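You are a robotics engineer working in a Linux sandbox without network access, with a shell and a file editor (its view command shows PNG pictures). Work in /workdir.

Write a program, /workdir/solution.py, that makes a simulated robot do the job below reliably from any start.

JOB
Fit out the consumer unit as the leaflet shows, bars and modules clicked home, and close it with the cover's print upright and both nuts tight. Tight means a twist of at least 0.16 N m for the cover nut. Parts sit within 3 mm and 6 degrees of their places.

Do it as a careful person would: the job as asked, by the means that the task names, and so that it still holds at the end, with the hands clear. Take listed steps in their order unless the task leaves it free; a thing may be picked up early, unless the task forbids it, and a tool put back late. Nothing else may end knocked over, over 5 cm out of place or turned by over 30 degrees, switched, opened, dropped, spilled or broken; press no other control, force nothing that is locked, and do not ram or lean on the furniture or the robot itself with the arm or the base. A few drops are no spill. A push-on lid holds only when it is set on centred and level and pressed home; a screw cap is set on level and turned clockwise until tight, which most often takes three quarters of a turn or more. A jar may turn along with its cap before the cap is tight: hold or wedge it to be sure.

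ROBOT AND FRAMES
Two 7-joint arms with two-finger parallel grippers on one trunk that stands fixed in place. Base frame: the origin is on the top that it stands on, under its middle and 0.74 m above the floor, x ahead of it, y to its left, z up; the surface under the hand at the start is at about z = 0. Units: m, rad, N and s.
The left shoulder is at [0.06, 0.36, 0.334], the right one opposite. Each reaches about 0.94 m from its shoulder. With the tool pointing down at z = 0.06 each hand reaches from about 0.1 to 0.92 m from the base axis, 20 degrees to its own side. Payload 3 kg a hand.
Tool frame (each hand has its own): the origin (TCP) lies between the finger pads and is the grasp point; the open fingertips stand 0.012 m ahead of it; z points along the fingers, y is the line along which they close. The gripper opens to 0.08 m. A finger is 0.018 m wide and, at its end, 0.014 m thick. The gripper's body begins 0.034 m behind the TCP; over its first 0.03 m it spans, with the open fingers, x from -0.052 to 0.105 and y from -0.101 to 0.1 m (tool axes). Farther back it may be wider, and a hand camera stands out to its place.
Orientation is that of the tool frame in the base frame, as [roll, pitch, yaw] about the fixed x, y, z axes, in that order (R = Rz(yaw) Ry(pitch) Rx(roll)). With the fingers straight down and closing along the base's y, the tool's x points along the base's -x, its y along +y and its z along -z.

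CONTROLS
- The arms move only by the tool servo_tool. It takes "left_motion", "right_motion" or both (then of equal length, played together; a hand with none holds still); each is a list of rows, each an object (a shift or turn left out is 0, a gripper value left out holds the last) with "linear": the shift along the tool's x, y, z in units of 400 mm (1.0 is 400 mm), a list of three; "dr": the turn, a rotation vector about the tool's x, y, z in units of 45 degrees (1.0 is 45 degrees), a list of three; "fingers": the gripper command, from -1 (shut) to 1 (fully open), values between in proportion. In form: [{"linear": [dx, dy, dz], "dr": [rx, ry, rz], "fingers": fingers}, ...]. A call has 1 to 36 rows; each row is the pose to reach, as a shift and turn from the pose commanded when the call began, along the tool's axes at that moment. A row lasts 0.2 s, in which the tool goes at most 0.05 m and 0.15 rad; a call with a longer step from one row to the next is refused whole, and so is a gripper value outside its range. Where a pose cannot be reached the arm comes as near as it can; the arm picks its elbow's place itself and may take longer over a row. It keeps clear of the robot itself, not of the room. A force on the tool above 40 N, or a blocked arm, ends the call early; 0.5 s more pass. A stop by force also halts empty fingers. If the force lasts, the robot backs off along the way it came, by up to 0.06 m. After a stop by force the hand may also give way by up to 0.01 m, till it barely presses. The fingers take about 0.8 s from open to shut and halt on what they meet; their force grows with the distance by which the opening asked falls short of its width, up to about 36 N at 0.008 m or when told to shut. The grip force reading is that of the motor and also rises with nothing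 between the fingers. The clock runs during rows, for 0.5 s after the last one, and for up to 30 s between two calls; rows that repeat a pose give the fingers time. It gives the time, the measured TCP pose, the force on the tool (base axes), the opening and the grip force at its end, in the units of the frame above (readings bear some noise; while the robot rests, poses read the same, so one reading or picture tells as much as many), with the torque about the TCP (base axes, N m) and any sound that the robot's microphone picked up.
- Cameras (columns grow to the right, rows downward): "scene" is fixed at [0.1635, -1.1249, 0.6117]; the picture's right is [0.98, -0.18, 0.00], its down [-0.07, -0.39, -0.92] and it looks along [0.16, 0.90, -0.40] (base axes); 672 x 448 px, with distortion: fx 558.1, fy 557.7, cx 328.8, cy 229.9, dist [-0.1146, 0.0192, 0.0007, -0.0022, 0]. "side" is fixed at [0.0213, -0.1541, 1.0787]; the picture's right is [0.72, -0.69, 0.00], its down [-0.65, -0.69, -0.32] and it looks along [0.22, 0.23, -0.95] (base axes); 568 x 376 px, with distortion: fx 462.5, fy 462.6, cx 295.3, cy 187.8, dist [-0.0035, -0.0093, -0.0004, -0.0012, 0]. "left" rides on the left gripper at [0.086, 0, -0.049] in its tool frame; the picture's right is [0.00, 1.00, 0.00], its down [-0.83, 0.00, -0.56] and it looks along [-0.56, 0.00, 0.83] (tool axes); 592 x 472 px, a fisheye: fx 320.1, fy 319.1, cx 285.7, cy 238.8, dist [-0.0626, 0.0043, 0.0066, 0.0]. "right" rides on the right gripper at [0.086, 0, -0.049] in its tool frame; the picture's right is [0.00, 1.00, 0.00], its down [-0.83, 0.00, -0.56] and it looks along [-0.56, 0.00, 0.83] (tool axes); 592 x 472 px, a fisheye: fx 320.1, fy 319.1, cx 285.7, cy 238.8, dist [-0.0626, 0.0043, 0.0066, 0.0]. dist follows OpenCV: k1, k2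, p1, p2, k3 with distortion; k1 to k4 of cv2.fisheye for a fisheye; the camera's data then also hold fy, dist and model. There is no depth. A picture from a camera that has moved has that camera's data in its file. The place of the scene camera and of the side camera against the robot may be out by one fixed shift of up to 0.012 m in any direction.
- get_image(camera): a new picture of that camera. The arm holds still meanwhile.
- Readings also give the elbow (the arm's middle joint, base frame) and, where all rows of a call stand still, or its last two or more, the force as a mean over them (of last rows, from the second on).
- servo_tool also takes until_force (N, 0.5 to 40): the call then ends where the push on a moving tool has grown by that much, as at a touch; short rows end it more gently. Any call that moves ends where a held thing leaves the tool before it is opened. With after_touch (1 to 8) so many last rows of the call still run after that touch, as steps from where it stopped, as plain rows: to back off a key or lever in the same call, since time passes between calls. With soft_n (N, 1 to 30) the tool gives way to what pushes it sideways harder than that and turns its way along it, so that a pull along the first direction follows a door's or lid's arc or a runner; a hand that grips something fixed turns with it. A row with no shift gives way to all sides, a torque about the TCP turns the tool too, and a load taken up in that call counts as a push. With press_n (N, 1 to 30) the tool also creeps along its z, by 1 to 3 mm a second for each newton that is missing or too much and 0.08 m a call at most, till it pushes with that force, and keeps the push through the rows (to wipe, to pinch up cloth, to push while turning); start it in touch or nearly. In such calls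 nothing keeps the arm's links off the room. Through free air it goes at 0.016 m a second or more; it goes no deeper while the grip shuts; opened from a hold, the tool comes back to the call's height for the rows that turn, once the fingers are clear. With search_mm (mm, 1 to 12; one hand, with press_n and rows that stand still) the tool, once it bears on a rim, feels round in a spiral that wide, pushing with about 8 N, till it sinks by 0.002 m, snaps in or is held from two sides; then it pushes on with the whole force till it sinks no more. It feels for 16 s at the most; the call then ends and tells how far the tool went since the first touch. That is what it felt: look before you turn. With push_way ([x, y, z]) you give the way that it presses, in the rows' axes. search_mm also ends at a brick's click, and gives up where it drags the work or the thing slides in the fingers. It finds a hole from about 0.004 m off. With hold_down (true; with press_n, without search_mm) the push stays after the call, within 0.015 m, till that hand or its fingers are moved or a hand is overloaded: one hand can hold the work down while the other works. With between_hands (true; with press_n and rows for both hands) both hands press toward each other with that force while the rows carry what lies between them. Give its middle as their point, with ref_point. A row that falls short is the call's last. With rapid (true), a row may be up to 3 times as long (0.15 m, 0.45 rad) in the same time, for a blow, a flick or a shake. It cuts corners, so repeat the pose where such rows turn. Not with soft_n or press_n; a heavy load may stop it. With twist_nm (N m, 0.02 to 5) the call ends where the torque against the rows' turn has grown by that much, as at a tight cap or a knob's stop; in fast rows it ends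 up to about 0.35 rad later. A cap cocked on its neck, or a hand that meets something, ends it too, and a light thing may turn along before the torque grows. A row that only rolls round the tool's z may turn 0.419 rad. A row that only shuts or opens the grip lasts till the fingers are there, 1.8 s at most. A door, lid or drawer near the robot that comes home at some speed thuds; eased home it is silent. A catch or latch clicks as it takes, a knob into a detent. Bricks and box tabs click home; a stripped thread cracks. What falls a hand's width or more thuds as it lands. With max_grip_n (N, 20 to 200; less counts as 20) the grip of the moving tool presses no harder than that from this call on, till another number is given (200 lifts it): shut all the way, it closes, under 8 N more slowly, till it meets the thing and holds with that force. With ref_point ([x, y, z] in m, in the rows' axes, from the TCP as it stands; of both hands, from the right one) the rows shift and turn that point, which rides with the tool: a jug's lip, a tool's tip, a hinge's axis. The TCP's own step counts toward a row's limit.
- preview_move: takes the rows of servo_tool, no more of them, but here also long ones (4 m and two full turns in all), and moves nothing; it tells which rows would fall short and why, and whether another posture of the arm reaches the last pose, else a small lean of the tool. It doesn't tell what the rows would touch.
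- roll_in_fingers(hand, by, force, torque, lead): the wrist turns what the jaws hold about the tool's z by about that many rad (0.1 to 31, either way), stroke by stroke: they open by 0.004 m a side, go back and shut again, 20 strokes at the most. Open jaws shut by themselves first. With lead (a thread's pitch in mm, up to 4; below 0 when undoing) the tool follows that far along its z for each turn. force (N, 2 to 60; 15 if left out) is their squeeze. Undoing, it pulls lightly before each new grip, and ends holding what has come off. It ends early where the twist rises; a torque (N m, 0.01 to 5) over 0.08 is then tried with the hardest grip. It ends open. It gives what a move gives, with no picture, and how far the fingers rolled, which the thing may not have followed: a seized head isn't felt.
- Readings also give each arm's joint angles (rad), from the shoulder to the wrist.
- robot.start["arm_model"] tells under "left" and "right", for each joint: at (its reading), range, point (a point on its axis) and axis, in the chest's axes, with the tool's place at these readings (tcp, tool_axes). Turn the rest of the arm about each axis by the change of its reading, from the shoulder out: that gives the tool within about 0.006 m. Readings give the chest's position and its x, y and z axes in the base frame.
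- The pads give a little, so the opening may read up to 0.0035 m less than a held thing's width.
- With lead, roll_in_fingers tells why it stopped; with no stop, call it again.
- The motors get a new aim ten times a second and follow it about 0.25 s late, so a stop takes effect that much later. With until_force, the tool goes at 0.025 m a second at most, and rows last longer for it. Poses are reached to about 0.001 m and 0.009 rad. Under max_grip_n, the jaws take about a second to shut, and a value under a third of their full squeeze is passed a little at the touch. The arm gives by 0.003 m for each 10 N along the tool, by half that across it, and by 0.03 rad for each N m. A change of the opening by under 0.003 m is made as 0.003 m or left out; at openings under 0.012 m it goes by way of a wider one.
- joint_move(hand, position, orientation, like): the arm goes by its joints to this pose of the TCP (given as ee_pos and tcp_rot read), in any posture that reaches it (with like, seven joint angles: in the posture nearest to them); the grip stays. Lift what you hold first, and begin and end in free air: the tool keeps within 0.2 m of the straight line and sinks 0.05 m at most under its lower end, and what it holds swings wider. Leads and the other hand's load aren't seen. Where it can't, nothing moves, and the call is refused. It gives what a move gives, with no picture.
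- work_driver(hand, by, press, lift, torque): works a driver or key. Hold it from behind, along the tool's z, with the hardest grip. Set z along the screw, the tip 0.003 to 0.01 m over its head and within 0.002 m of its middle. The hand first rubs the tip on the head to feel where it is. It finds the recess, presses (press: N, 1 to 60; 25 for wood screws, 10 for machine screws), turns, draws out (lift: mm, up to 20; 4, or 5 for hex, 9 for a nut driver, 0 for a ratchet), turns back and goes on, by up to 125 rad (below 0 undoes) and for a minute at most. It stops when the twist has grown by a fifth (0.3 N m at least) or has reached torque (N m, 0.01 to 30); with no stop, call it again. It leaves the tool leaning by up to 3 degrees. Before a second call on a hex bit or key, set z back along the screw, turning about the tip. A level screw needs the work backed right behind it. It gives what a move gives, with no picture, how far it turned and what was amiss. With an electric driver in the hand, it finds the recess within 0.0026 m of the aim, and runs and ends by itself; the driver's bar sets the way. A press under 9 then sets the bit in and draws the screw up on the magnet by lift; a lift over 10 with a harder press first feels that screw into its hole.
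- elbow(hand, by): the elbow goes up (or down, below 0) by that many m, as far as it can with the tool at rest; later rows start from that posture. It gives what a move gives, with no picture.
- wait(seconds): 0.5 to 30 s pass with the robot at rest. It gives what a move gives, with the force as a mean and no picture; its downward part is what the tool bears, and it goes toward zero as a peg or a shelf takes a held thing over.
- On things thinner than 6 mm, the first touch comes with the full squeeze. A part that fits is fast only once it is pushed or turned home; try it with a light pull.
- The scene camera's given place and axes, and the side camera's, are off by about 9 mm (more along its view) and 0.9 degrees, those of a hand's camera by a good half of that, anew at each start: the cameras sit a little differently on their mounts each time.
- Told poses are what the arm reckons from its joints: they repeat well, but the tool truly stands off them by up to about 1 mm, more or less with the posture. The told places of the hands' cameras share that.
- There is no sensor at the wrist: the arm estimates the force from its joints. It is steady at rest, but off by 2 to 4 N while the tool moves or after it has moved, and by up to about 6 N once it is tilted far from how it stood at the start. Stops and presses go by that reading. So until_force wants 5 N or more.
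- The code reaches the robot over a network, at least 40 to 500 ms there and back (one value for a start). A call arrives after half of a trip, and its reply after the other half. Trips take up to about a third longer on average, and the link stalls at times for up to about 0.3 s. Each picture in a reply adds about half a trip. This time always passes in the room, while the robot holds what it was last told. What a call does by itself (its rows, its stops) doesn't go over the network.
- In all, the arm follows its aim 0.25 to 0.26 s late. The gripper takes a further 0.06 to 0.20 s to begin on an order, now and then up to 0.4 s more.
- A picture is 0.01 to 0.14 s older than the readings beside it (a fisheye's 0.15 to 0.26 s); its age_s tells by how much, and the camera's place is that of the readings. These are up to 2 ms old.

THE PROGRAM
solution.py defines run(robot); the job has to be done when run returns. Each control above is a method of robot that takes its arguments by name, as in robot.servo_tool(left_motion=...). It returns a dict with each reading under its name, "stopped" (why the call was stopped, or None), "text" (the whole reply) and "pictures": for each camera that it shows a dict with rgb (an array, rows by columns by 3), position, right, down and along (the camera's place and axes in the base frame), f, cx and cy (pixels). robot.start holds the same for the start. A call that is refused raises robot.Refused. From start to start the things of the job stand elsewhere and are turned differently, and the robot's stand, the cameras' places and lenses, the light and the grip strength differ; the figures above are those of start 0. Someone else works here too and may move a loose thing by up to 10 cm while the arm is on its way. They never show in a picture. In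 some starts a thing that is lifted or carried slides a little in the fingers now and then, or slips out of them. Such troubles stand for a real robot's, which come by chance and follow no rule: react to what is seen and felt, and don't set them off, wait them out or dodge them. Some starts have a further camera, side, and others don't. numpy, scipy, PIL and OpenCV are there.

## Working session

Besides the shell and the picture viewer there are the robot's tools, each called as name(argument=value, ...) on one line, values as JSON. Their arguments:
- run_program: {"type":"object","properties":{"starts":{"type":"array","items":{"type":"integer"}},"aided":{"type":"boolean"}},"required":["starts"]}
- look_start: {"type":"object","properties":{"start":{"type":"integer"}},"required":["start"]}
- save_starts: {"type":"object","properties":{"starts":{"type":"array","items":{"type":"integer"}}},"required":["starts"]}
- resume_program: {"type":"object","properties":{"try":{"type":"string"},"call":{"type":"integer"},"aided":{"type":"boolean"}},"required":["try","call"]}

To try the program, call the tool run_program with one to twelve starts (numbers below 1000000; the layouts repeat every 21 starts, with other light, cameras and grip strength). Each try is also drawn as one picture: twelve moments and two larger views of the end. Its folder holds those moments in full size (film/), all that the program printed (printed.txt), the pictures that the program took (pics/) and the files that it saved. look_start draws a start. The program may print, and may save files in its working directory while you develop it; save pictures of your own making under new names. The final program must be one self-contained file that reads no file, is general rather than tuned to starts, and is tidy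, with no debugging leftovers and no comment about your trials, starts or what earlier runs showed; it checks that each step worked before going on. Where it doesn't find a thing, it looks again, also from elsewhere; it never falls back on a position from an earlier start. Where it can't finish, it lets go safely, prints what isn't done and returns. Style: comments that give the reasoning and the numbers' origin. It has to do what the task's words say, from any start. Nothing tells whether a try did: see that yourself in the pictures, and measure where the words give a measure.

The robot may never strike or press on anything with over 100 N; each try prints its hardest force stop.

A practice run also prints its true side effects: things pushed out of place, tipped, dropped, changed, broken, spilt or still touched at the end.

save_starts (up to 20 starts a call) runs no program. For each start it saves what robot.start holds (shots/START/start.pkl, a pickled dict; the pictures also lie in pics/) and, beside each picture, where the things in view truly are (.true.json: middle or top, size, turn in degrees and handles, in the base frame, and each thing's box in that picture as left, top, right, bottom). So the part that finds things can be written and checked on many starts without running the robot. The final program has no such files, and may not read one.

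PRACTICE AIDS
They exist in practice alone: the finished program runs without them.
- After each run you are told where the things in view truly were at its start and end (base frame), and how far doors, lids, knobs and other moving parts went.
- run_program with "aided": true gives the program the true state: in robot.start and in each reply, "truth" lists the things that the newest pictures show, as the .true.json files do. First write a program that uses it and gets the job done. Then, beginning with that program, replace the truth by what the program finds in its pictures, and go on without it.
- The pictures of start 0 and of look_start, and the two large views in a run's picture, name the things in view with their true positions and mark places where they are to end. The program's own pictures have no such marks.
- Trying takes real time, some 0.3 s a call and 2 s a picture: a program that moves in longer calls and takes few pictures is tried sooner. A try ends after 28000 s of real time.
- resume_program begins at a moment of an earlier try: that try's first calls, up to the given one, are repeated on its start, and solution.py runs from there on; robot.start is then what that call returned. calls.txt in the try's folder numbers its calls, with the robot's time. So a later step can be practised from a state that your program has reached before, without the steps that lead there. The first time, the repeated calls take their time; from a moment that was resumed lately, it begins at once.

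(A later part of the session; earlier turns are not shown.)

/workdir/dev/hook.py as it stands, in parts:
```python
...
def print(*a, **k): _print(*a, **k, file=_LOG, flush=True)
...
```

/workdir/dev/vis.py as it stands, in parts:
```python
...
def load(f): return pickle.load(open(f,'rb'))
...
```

View /workdir/runs/034_start0/film.png

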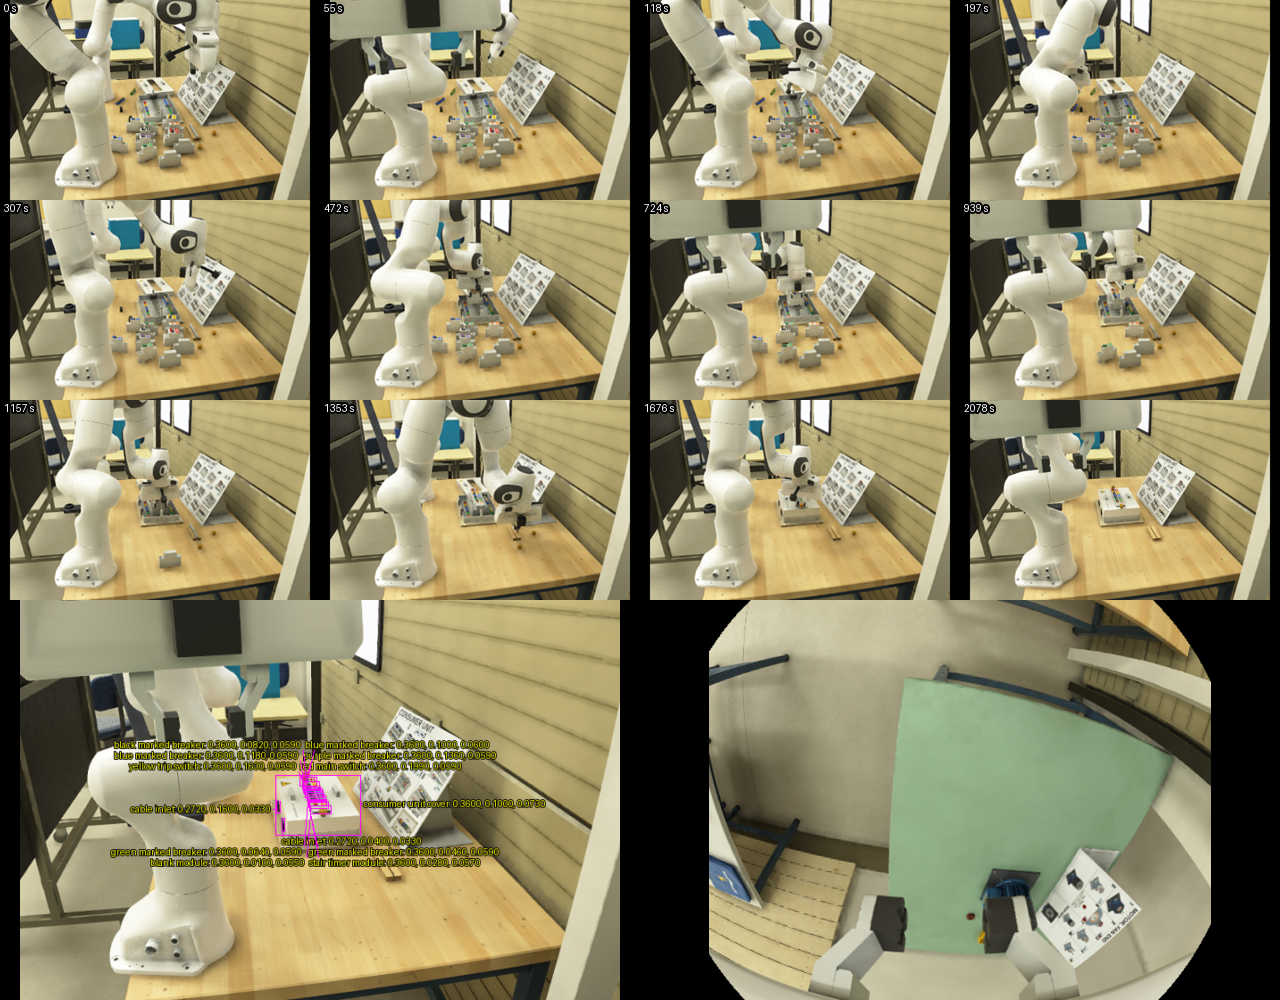

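```bash
cd /workdir; sed -n '108,262p' runs/034_start0/log.txt | grep -v -e 'slid ' -e '^   unit' | cut -c1-130
```

```text
   v44   sight purple 0.95 -1.5 1.3 -0.1 -0 0 -5
   v45   held purple 0.36 0.0 0.0 0.0 -0 0 -0
   v46   held purple 0.83 -0.0 -0.1 0.0 -0 0 0
   [531] servo l 359.9 128.4 91.3 F 0 -1 0 w44.6  touch
   touch 2.5 0 2.7 -0.1 1.7 -0 -5 -0
   [534] servo l 360.2 129.7 92.5 F 1 -1 -1 w44.6  touch
   beside 1.3 0.2 3.0 -0 -3 -0
   [537] servo l 360.1 129.6 91.2 F -2 1 8 w44.6  
   [538] servo l 360.1 129.5 91.2 F 0 1 15 w44.6  
   [539] servo l 360.1 129.7 91.1 F -2 0 17 w44.6  
   [540] servo l 360.1 129.7 91.0 F -1 1 22 w44.6  
   [541] servo l 360.1 129.7 90.9 F -2 2 25 w44.6  
   [542] servo l 360.1 129.6 90.9 F -2 2 28 w44.6  
   [543] servo l 360.1 129.7 90.8 F 0 3 30 w44.6  
   [544] servo l 360.1 130.1 90.4 F -1 1 32 w44.6  
   pressed False 1.0 0.7 0.8 9 -5 -0
purple: the purple does not click
   v47   held purple 0.84 -0.1 0.1 -0.1 -0 0 0
   v48   held purple 0.84 -0.1 -0.1 -0.1 0 0 0
   [564] servo l 359.6 128.4 91.0 F 1 0 0 w44.6  touch
   touch 2.5 0 2.3 -0.3 2.0 -0 2 -1
   [566] servo l 359.7 129.3 91.5 F 1 -1 0 w44.6  touch
   beside 1.4 -0.1 2.5 1 2 -1
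   [569] servo l 359.6 128.6 90.3 F 0 0 5 w44.6  
   [570] servo l 359.7 128.5 90.3 F -3 2 13 w44.6  
   [571] servo l 359.6 128.5 90.2 F -2 -1 16 w44.6  
   [572] servo l 359.7 128.5 90.1 F -3 0 19 w44.6  
   [573] servo l 359.7 128.5 90.1 F -3 3 26 w44.6  
   [574] servo l 359.7 128.5 90.0 F -4 3 29 w44.6  
   [575] servo l 359.7 128.5 89.9 F -1 4 31 w44.6  
   [576] servo l 359.7 128.4 89.8 F -2 1 33 w44.6  
   pressed False 2.7 0.2 0.7 6 -3 -1
purple: the purple does not click
   choice right cost 14 q [ 0.3 -0.3 -0.   2.9 -0.   0.5 -1.2] [ 375.  -253.    59.5] yaw -90.1 tilt 0.0 
   v49   sight purple 0.92 2.5 -1.4 -0.0 -0 0 1
   v50   held purple 0.94 -0.3 0.1 -0.3 0 -1 -0
   v51   held purple 0.98 -0.1 0.0 -0.1 -0 -0 -0
   touch 2.5 0 2.1 0.6 1.0 2 5 2
   [641] servo r 361.1 130.6 83.0 F -2 -2 0 w44.6  touch
   beside 1.2 0.7 1.4 -2 -2 -1
   [645] servo r 361.1 130.8 82.4 F -3 -3 7 w44.6  
   [646] servo r 361.2 130.9 82.3 F -4 -5 12 w44.6  
   [647] servo r 361.3 131.0 82.2 F -5 -6 14 w44.6  
   [648] servo r 360.3 131.6 81.2 F -6 -3 16 w44.6 snap 
   pressed True 0.0 0.2 -0.3 3 -0 -1
== checkpoint 6 after call 389 clock 652 cpu 106
STEP 7 blue
   choice left cost 14 q [ 1.2  0.1 -0.   2.4 -0.   0.6 -0.5] [223.8 -99.3  59.4] yaw 79.6 tilt 0.0 
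   v52   sight blue 0.93 -1.3 -0.0 -0.1 -0 -0 -0
   v53   held blue 1.00 -0.1 0.3 -0.0 0 -0 0
   v54   held blue 0.93 -0.1 -0.1 -0.1 0 -0 -0
   touch 2.5 0 2.5 0.1 -0.3 2 -4 3
   [699] servo l 360.0 112.9 82.5 F 1 0 5 w45.0  touch
   beside 1.0 0.1 1.1 2 -4 3
   [702] servo l 360.3 112.4 80.9 F -1 0 7 w45.0  
   [703] servo l 360.4 112.4 80.9 F -3 0 17 w45.0  
   [704] servo l 360.4 112.2 80.8 F 2 2 16 w45.0  
   [705] servo l 360.5 112.2 80.8 F -2 2 22 w45.0  
   [706] servo l 360.5 112.0 80.6 F -4 4 27 w45.0  
   [707] servo l 360.5 111.9 80.4 F -1 0 28 w45.0  
   [708] servo l 360.5 112.1 80.2 F 2 0 30 w45.0  
   [709] servo l 360.5 112.1 80.0 F 0 2 33 w45.0  
   [710] servo l 360.5 112.1 79.8 F 2 2 35 w45.0  
   pressed False 2.4 0.9 -1.6 8 -14 4
blue: the blue does not click
   v55   held blue 0.72 -0.1 0.2 -0.0 -0 -0 -0
   v56   held blue 0.94 -0.0 -0.1 -0.0 -0 -0 -0
   touch 2.5 0 2.8 -0.5 0.0 -2 -2 3
   [733] servo l 359.7 113.5 81.5 F 0 -6 -1 w45.0  
   beside 1.2 0.0 1.2 6 -13 -0
   [736] servo l 360.3 113.1 81.2 F -1 0 8 w45.0  
   [737] servo l 360.2 112.9 81.0 F 0 1 14 w45.0  
   [738] servo l 360.0 114.7 79.9 F -1 5 18 w45.0 snap 
   pressed True 0.4 0.2 -0.4 4 -20 4
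== checkpoint 7 after call 451 clock 742 cpu 112
STEP 8 blue
   shift blue left cost 42 [ 137.1 -245.9   62.8] yaw 67.0 tilt 30.0 [ 375. -225.    0.] yaw -90.1 tilt 0.0 
   v57   sight blue 0.83 -2.0 0.6 -0.4 0 -0 1
   [767] servo l 375.3 -224.9 62.4 F 1 0 0 w45.0  touch
   choice right cost 12 q [ 0.4 -0.2 -0.   2.9 -0.   0.5 -1.2] [ 375.  -228.    59.5] yaw -90.1 tilt 0.0 
   v58   sight blue 0.92 2.5 -1.3 -0.1 -0 0 -0
   v59   held blue 0.35 -0.0 0.1 -0.0 -0 -0 -0
   v60   held blue 0.89 0.0 -0.1 0.1 0 -0 0
   [814] servo r 360.5 94.1 88.3 F -1 -1 1 w44.6  touch
   touch 2.5 0 2.4 0.3 1.9 3 5 -1
   [818] servo r 360.8 95.6 88.8 F -1 -2 -1 w44.6 pop touch
   beside 1.6 0.3 2.4 -2 -6 -0
   [818] servo r 360.7 95.5 88.4 F 0 -1 -1 w44.6 snap 
   pressed True 1.6 0.4 1.9 0 -4 -0
== checkpoint 8 after call 499 clock 824 cpu 118
STEP 9 black
   choice left cost 16 q [ 1.2  0.4  0.   2.   0.   0.7 -0.5] [ 258.  -202.9   59.7] yaw 83.0 tilt 0.0 
   v61   sight black 0.97 -1.8 0.9 -0.1 -0 0 -5
   v62   held black 0.92 0.1 0.2 0.0 -0 0 -0
   v63   held black 0.99 -0.1 0.0 -0.0 0 -0 0
   touch 2.5 0 2.6 -0.3 0.4 -4 0 -5
   [876] servo l 360.5 77.2 82.6 F 1 0 -2 w44.6  touch
   beside 2.3 -0.1 1.0 -5 -2 -5
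   [879] servo l 360.4 77.2 81.9 F -1 2 8 w44.6  
   [880] servo l 360.3 77.1 81.9 F -3 3 14 w44.6  
   [881] servo l 360.2 77.1 81.8 F -2 1 19 w44.6  
   [882] servo l 360.3 77.0 81.8 F 1 -1 18 w44.6  
   [883] servo l 360.3 76.9 81.8 F 0 0 20 w45.0  
   [884] servo l 360.4 76.8 81.8 F 0 2 27 w45.0  
   [885] servo l 360.5 76.7 81.8 F 0 2 28 w45.0  
   [886] servo l 360.7 76.6 81.5 F -5 4 34 w45.0  
   [887] servo l 360.5 76.6 81.5 F 1 -1 -1 w45.0  the force on the tool passed its limit at 40 N (the readings are from 
   pressed False 3.1 0.2 -0.1 -0 -5 -3
black: the black does not click
   v64   held black 0.98 -0.1 0.3 -0.1 0 -0 0
   v65   held black 1.00 -0.0 -0.1 0.1 0 -0 -0
   [907] servo l 359.8 76.8 83.1 F 2 0 -2 w45.0  touch
   touch 2.5 0 2.7 -0.3 1.2 2 2 -2
   [910] servo l 360.2 78.4 83.4 F 2 -1 -1 w45.0  touch
   beside 1.6 0.1 1.5 2 -6 -4
   [913] servo l 360.6 78.1 82.9 F 0 0 8 w45.0  
   [914] servo l 360.4 78.1 82.7 F 0 0 12 w45.0  
   [915] servo l 360.5 78.0 82.5 F -1 1 17 w45.0  
   [916] servo l 359.9 79.8 81.8 F -2 5 22 w45.0 snap 
   pressed True 0.4 -0.5 -0.1 -3 -9 -4
   [917] servo l 359.9 80.1 81.8 F 6 -1 -3 w45.0  
== checkpoint 9 after call 564 clock 922 cpu 125
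STEP 10 green
```

```bash
cd /workdir; sed -n '345,425p' runs/034_start0/log.txt | grep -v -e '^   unit' | cut -c1-130; echo; sed -n '296,338p' runs/034_start2/log.txt | grep -v -e '^   unit' | cut -c1-130; cat runs/02[1-9]*/log.txt runs/03*/log.txt | grep 'pressed True' | awk '{print $3,$4,$5}' | python3 -c "
import sys,numpy as np; a=np.loadtxt(sys.stdin); print(len(a),a.mean(0),a.std(0),np.percentile(a,[2,98],axis=0))"
```

```text
   [1208] servo r 359.5 -15.4 86.0 F 0 -3 0 w44.3 pop touch
   beside 0.6 0.1 1.1 -5 -9 2
   [1210] servo r 359.4 -15.8 85.8 F 0 -3 0 w44.3 snap 
   pressed True 0.4 0.3 0.9 -4 0 2
== checkpoint 14 after call 744 clock 1215 cpu 149
STEP 15 comb
   choice right cost 20 q [-0.3  0.1  0.6  2.6  0.2  0.4  1.7] [ 484.4 -210.    30.9] yaw 90.1 tilt 9.0 
   v82   sight comb 1.00 -0.9 0.0 -0.0 0 0 -1
   v83   held comb 0.72 -0.0 -0.2 0.0 0 -0 -2
   slid comb 0.89 -1.4 -0.1 0.6 0 -46 -1
   v84   unit 0.83 -0.2 0.1 -0.0 -0 -3 -0
   home -0.0 -0.8 0.3 -1 -2 3
   home 0.2 0.2 -0.5 -1 -2 3
   [1262] servo r 324.8 131.8 101.9 F -1 2 1 w7.1 pop, pop 
   [1264] servo r 322.3 131.6 101.8 F 4 1 0 w7.1 snap, snap 
   comb twists [np.float64(0.21), np.float64(0.32), np.float64(0.11)] 0.0071 -0.7 0.4 -0.8 0 -3 -3
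comb: the comb does not find its slots
   v85   held comb 0.86 -0.0 0.2 0.0 -0 -0 1
   slid comb 0.92 0.8 0.2 0.0 -0 23 0
   v86   unit 0.81 -0.2 0.1 0.0 -0 -3 -0
   home -0.2 -0.3 -0.2 -4 3 1
   home -0.2 -0.3 0.6 4 2 -1
   home 0.1 -0.4 -0.0 4 2 -1
   home 0.9 0.3 -0.4 -6 -7 1
   home -0.2 0.5 -0.1 5 1 -0
   home -0.2 0.2 0.5 -4 2 1
   comb twists [np.float64(0.01), np.float64(0.24), np.float64(0.17)] 0.0071 -0.1 -0.4 -0.4 -3 1 -2
comb: the comb does not find its slots
   v87   held comb 0.88 0.0 -0.0 0.0 0 -0 -1
   slid comb 0.92 0.6 -0.0 0.5 0 10 -1
   v88   unit 0.81 0.1 0.2 -0.1 -0 -3 -0
   home 0.6 -0.2 0.2 -0 4 -2
   home -0.0 -0.3 -0.4 -3 -3 -2
   comb twists [np.float64(0.05), np.float64(0.2), np.float64(0.07)] 0.0071 0.1 -0.1 -0.4 1 0 4
comb: the comb does not find its slots
   [1357] servo r 484.9 -207.8 32.2 F -2 -1 2 w7.1  touch
   choice right cost 20 q [-0.3  0.1  0.6  2.6  0.2  0.4  1.7] [ 484.4 -210.    30.9] yaw 90.1 tilt 9.0 
   v89   sight comb 1.00 -2.5 0.5 -0.1 0 0 3
   v90   held comb 0.92 -0.1 0.2 0.0 -0 -0 1
   slid comb 0.92 -0.2 0.3 0.0 -0 1 0
   v91   unit 0.81 -0.2 0.0 -0.1 -1 -2 0
   home -0.2 -0.1 -0.2 -3 2 -2
   comb twists [np.float64(-0.19), np.float64(0.22), np.float64(0.14)] 0.0071 -0.0 -0.3 0.2 2 2 3
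   v92   unit 0.81 0.0 0.1 -0.0 2 -1 0
   [1421] servo r 326.7 99.0 89.1 F -1 -1 3 w59.8  touch
   touch -0.2 0.1 0.3 0 -2 -2
== checkpoint 15 after call 865 clock 1424 cpu 168
STEP 16 cover
   choice left cost 15 q [-0.2 -0.1  0.   2.7  0.   0.5 -1.6] [455.3 437.9  52.7] yaw 97.4 tilt 0.1 
   v93   sight cover 0.87 0.3 0.0 0.1 -2 1 -1
   v94   held cover 0.90 0.0 0.1 -0.2 0 1 1
   slid cover 0.88 0.7 0.1 -0.3 0 1 3
   v95   held cover 0.83 -0.0 0.0 0.2 -0 -0 0
   slid cover 0.83 0.5 -0.0 0.2 -0 1 1
   home -0.3 0.3 0.5 -3 -1 -3
   home -0.2 -0.2 -0.6 3 -1 4
   home 0.3 -0.2 0.4 -3 1 -3
   home 0.2 0.3 -0.1 1 1 -3
   home -0.2 0.4 0.1 1 1 -5
   home -0.3 0.0 -0.5 6 1 4
   [1488] servo l 420.0 100.1 105.6 F 0 0 -2 w11.8  touch
   touch 0 0 0.1 0.2 8.8 1 4 2
cover: the cover does not go in
   v96   held cover 0.89 0.0 -0.0 -0.2 1 0 0
   slid cover 0.87 0.7 -0.1 -0.3 1 -0 2
   v97   held cover 0.80 -0.0 0.3 -0.0 -1 -0 1
   slid cover 0.83 0.6 0.2 0.0 -2 -2 3
   home -0.5 -0.0 -0.2 0 3 -4
   home 0.1 0.5 -0.4 1 -5 5
   home 0.4 -0.3 0.7 1 -4 5
   home -0.2 0.4 0.7 -4 6 -4
   home -0.2 -0.1 -0.3 -2 -3 -4
   home 0.7 0.0 0.0 4 -3 5

   pressed True 0.4 0.1 0.1 -1 -6 1
   [1050] servo r 360.1 -112.2 83.3 F 1 -1 5 w44.2  
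== checkpoint 14 after call 743 clock 1052 cpu 163
STEP 15 comb
   choice right cost 19 q [-0.6  0.1  0.7  2.6  0.2  0.4  1.4] [ 484.6 -307.7   30.8] yaw 90.1 tilt 9.0 
   v88   sight comb 1.00 -0.0 0.8 -0.1 -0 0 0
   v89   held comb 0.72 -0.0 0.0 -0.0 -0 -0 0
   slid comb 0.73 -0.1 0.1 -0.2 0 -4 -0
   v90   unit 0.81 -0.1 0.1 -0.1 0 0 -0
   home 0.1 0.3 0.6 2 4 -3
   home 0.0 0.3 0.5 -2 -2 -2
   home -0.2 -0.4 0.3 3 4 4
   home -0.0 -0.2 0.1 0 0 -5
   comb twists [np.float64(-0.01), np.float64(0.15), np.float64(0.02)] 0.0071 0.2 0.6 -0.6 -3 2 4
comb: the comb does not find its slots
   v91   held comb 0.75 -0.0 0.1 0.0 -0 -0 0
   slid comb 0.74 -0.1 0.1 0.5 0 -15 -0
   v92   unit 0.79 -0.3 -0.0 0.1 0 0 -0
   home 0.6 -0.1 0.4 -1 2 1
   home -0.5 -0.8 -0.1 -1 2 1
   home -0.5 0.1 -0.1 -1 2 1
   home 0.7 0.2 -0.2 2 -7 1
   home -0.3 0.1 0.1 -1 -0 1
   home 0.0 -0.0 -0.3 -1 -0 1
   [1127] servo r 323.5 36.0 103.5 F -1 0 6 w7.1  
   comb twists [np.float64(-0.05), np.float64(0.17), np.float64(-0.04)] 0.0071 0.6 -0.0 0.1 -1 1 -3
comb: the comb does not find its slots
   v93   held comb 0.73 0.0 -0.1 -0.0 0 0 -1
   slid comb 0.72 0.1 -0.1 0.2 0 10 -2
   v94   unit 0.79 -0.2 -0.0 -0.1 0 0 0
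   home 0.1 -0.1 0.4 2 0 -0
   comb twists [np.float64(-0.13), np.float64(0.21), np.float64(0.0)] 0.0071 -0.2 -0.2 -0.4 -4 -2 0
   v95   unit 0.88 -0.2 0.0 -0.0 2 0 0
   [1169] servo r 326.6 0.4 90.0 F 0 0 2 w60.5  touch
   touch -0.3 -0.0 -0.6 1 0 -1
== checkpoint 15 after call 829 clock 1171 cpu 175
STEP 16 cover
   choice left cost 14 q [ 0.1 -0.1 -0.   2.8 -0.   0.5 -1.5] [449.3 337.   52.4] yaw 88.0 tilt 0.1 
   v96   sight cover 0.92 1.0 0.1 0.0 -2 1 -1
   [1192] servo l 449.7 335.8 106.6 F 0 -1 0 w0.0  the held thing left the tool; the commanded pose is now the measured o
60 [ 0.19666667  0.13       -0.02666667] [0.50463408 0.23330952 0.40285095] [[-0.8   -0.464 -0.664]
 [ 1.182  0.5    0.982]]
```

```bash
cd /workdir; grep -n -e 'pop' -e snap runs/034_start0/log.txt | cut -c1-110; echo; grep -c pop runs/*/log.txt | grep -v ':0'; grep -h -B3 -A3 pop runs/034_start2/log.txt runs/023*/log.txt runs/033*/log.txt | cut -c1-110 | head -40
```

```text
19:   [228] servo r 422.2 159.1 41.7 F -4 -5 18 w13.3 snap 
37:   [289] servo l 422.1 40.2 41.6 F -5 2 18 w13.3 snap 
84:   [431] servo r 360.2 197.9 80.4 F 0 0 19 w45.0 snap 
103:   [478] servo r 360.3 161.8 81.0 F -2 -1 17 w45.0 snap 
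163:   [648] servo r 360.3 131.6 81.2 F -6 -3 16 w44.6 snap 
200:   [738] servo l 360.0 114.7 79.9 F -1 5 18 w45.0 snap 
217:   [818] servo r 360.8 95.6 88.8 F -1 -2 -1 w44.6 pop touch
219:   [818] servo r 360.7 95.5 88.4 F 0 -1 -1 w44.6 snap 
258:   [916] servo l 359.9 79.8 81.8 F -2 5 22 w45.0 snap 
275:   [963] servo l 360.0 61.0 86.7 F -2 4 15 w44.6 snap 
295:   [1061] servo l 360.1 43.4 81.5 F 0 4 11 w45.0 snap 
313:   [1115] servo r 359.8 23.0 81.4 F 1 4 14 w45.0 snap 
331:   [1162] servo r 360.0 5.7 81.7 F -5 0 14 w44.3 snap 
345:   [1208] servo r 359.5 -15.4 86.0 F 0 -3 0 w44.3 pop touch
347:   [1210] servo r 359.4 -15.8 85.8 F 0 -3 0 w44.3 snap 
359:   [1262] servo r 324.8 131.8 101.9 F -1 2 1 w7.1 pop, pop 
360:   [1264] servo r 322.3 131.6 101.8 F 4 1 0 w7.1 snap, snap 

runs/034_start0/log.txt:3
```

```bash
cd /workdir; python3 - <<'EOF'
import pickle,glob
for n in (52,57,60,61,64,66,70,78,80,81,83,84,86,88,91,92,95,97,98,100,104):
    try: d=pickle.load(open(f'runs/034_start0/v{n:03d}.pkl','rb'))
    except: continue
    T=[t for t in d['truth'] or [] if any(k in t['name'] for k in ('breaker','module','switch','comb'))]
    k=[k for k in T[0] if k in('centre','middle')][0] if T else None
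    T=[t for t in T if abs(t[k][0]-0.36)<0.04 and t[k][2]>0.05 and t[k][2]<0.075]
    print(n,' '.join(f"{t['name'][:3]}:{t[k][1]*1000:.1f}/{t[k][2]*1000:.1f}" for t in sorted(T,key=lambda t:-t[k][1])))
print(d['truth'][0])
EOF
sed -n '333,348p' runs/034_start0/log.txt | cut -c1-120
```

```text
52 red:199.0/59.0 yel:163.0/59.0 pur:136.0/59.0
57 red:199.0/59.0 yel:163.0/59.0 pur:136.0/59.0 blu:118.0/59.0
60 red:199.0/59.0 yel:163.0/59.0 pur:136.0/59.0 blu:118.0/59.0 blu:96.0/68.0
61 red:199.0/59.0 yel:163.0/59.0 pur:136.0/59.0 blu:118.0/59.0 blu:100.0/60.0
64 red:199.0/59.0 yel:163.0/59.0 pur:136.0/59.0 blu:118.0/59.0 blu:100.0/60.0
66 red:199.0/59.0 yel:163.0/59.0 pur:136.0/59.0 blu:118.0/59.0 blu:100.0/60.0 bla:82.0/59.0
70 red:199.0/59.0 yel:163.0/59.0 pur:136.0/59.0 blu:118.0/59.0 blu:100.0/60.0 bla:82.0/59.0 gre:64.0/59.0
78 red:199.0/59.0 yel:163.0/59.0 pur:136.0/59.0 blu:118.0/59.0 blu:100.0/60.0 bla:82.0/59.0 gre:64.0/59.0 gre:46.0/59.0 sta:28.0/57.0 bla:6.0/66.0
80 red:199.0/59.0 yel:163.0/59.0 pur:136.0/59.0 blu:118.0/59.0 blu:100.0/60.0 bla:82.0/59.0 gre:64.0/59.0 gre:46.0/59.0 sta:28.0/57.0 bla:10.0/55.0
81 red:199.0/59.0 yel:163.0/59.0 pur:136.0/59.0 blu:118.0/59.0 blu:100.0/60.0 bla:82.0/59.0 gre:64.0/59.0 gre:46.0/59.0 sta:28.0/57.0 bla:10.0/55.0
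83 red:199.0/59.0 yel:163.0/59.0 pur:136.0/59.0 blu:118.0/59.0 blu:100.0/60.0 bla:82.0/59.0 gre:64.0/59.0 gre:46.0/59.0 sta:28.0/57.0 bla:10.0/55.0
84 red:199.0/59.0 yel:163.0/59.0 pur:136.0/59.0 blu:118.0/59.0 blu:100.0/60.0 bla:82.0/59.0 gre:64.0/59.0 gre:46.0/59.0 sta:28.0/57.0 bla:10.0/55.0
86 red:199.0/59.0 yel:163.0/59.0 pur:136.0/59.0 blu:118.0/59.0 blu:100.0/60.0 bla:82.0/59.0 gre:64.0/59.0 gre:46.0/59.0 sta:28.0/57.0 bla:10.0/55.0
88 red:199.0/59.0 yel:163.0/59.0 pur:136.0/59.0 blu:118.0/59.0 blu:100.0/60.0 bla:82.0/59.0 gre:64.0/59.0 gre:46.0/59.0 sta:28.0/57.0 bla:10.0/55.0
91 red:199.0/59.0 yel:163.0/59.0 pur:136.0/59.0 blu:118.0/59.0 blu:100.0/60.0 bla:82.0/59.0 gre:64.0/59.0 gre:46.0/59.0 sta:28.0/57.0 bla:10.0/55.0
92 red:199.0/59.0 yel:163.0/59.0 pur:136.0/59.0 blu:118.0/59.0 com:100.0/67.0 blu:100.0/60.0 bla:82.0/59.0 gre:64.0/59.0 gre:46.0/59.0 sta:28.0/57.0 bla:10.0/55.0
95 red:199.0/59.0 yel:163.0/59.0 pur:136.0/59.0 blu:118.0/59.0 com:100.0/67.0 blu:100.0/60.0 bla:82.0/59.0 gre:64.0/59.0 gre:46.0/59.0 sta:28.0/57.0 bla:10.0/55.0
97 red:199.0/59.0 yel:163.0/59.0 pur:136.0/59.0 blu:118.0/59.0 com:100.0/67.0 blu:100.0/60.0 bla:82.0/59.0 gre:64.0/59.0 gre:46.0/59.0 sta:28.0/57.0 bla:10.0/55.0
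98 red:199.0/59.0 yel:163.0/59.0 pur:136.0/59.0 blu:118.0/59.0 com:100.0/68.0 blu:100.0/60.0 bla:82.0/59.0 gre:64.0/59.0 gre:46.0/59.0 sta:28.0/57.0 bla:10.0/55.0
100 red:199.0/59.0 yel:163.0/59.0 pur:136.0/59.0 blu:118.0/59.0 com:100.0/68.0 blu:100.0/60.0 bla:82.0/59.0 gre:64.0/59.0 gre:46.0/59.0 sta:28.0/57.0 bla:10.0/55.0
104 red:199.0/59.0 yel:163.0/59.0 pur:136.0/59.0 blu:118.0/59.0 com:100.0/68.0 blu:100.0/60.0 bla:82.0/59.0 gre:64.0/59.0 gre:46.0/59.0 sta:28.0/57.0 bla:10.0/55.0
{'name': 'cable inlet', 'centre': [0.272, 0.04, 0.033], 'size': [0.031, 0.014, 0.024], 'yaw': -90.0, 'tilt': 0, 'foot_top_z': [0.021, 0.045]}
== checkpoint 13 after call 713 clock 1166 cpu 144
STEP 14 blank
   choice right cost 57 q [-0.6 -0.4  0.3  3.   0.8  0.9 -2.5] [ 328.3 -383.4   62.7] yaw -89.0 tilt 30.0 
   v79   sight blank 0.81 0.5 0.1 -0.5 -0 1 3
   v80   held blank 0.62 -0.3 -0.1 -0.1 1 -2 -0
   slid blank 0.60 -0.5 -0.1 0.2 0 -14 0
   unit 0.91 -0.2 -0.2 0.3 -1 -0 0
   v81   held blank 0.56 -0.0 0.0 0.0 -0 -0 0
   slid blank 0.55 -0.1 -0.1 0.1 0 -4 -0
   unit 0.87 -0.6 -0.8 0.2 -1 -0 -0
   [1205] servo r 359.7 -17.5 85.8 F 0 -2 2 w44.3  touch
   touch 2.5 0 2.0 0.4 1.0 -4 2 -1
   [1208] servo r 359.5 -15.4 86.0 F 0 -3 0 w44.3 pop touch
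   beside 0.6 0.1 1.1 -5 -9 2
   [1210] servo r 359.4 -15.8 85.8 F 0 -3 0 w44.3 snap 
   pressed True 0.4 0.3 0.9 -4 0 2
```

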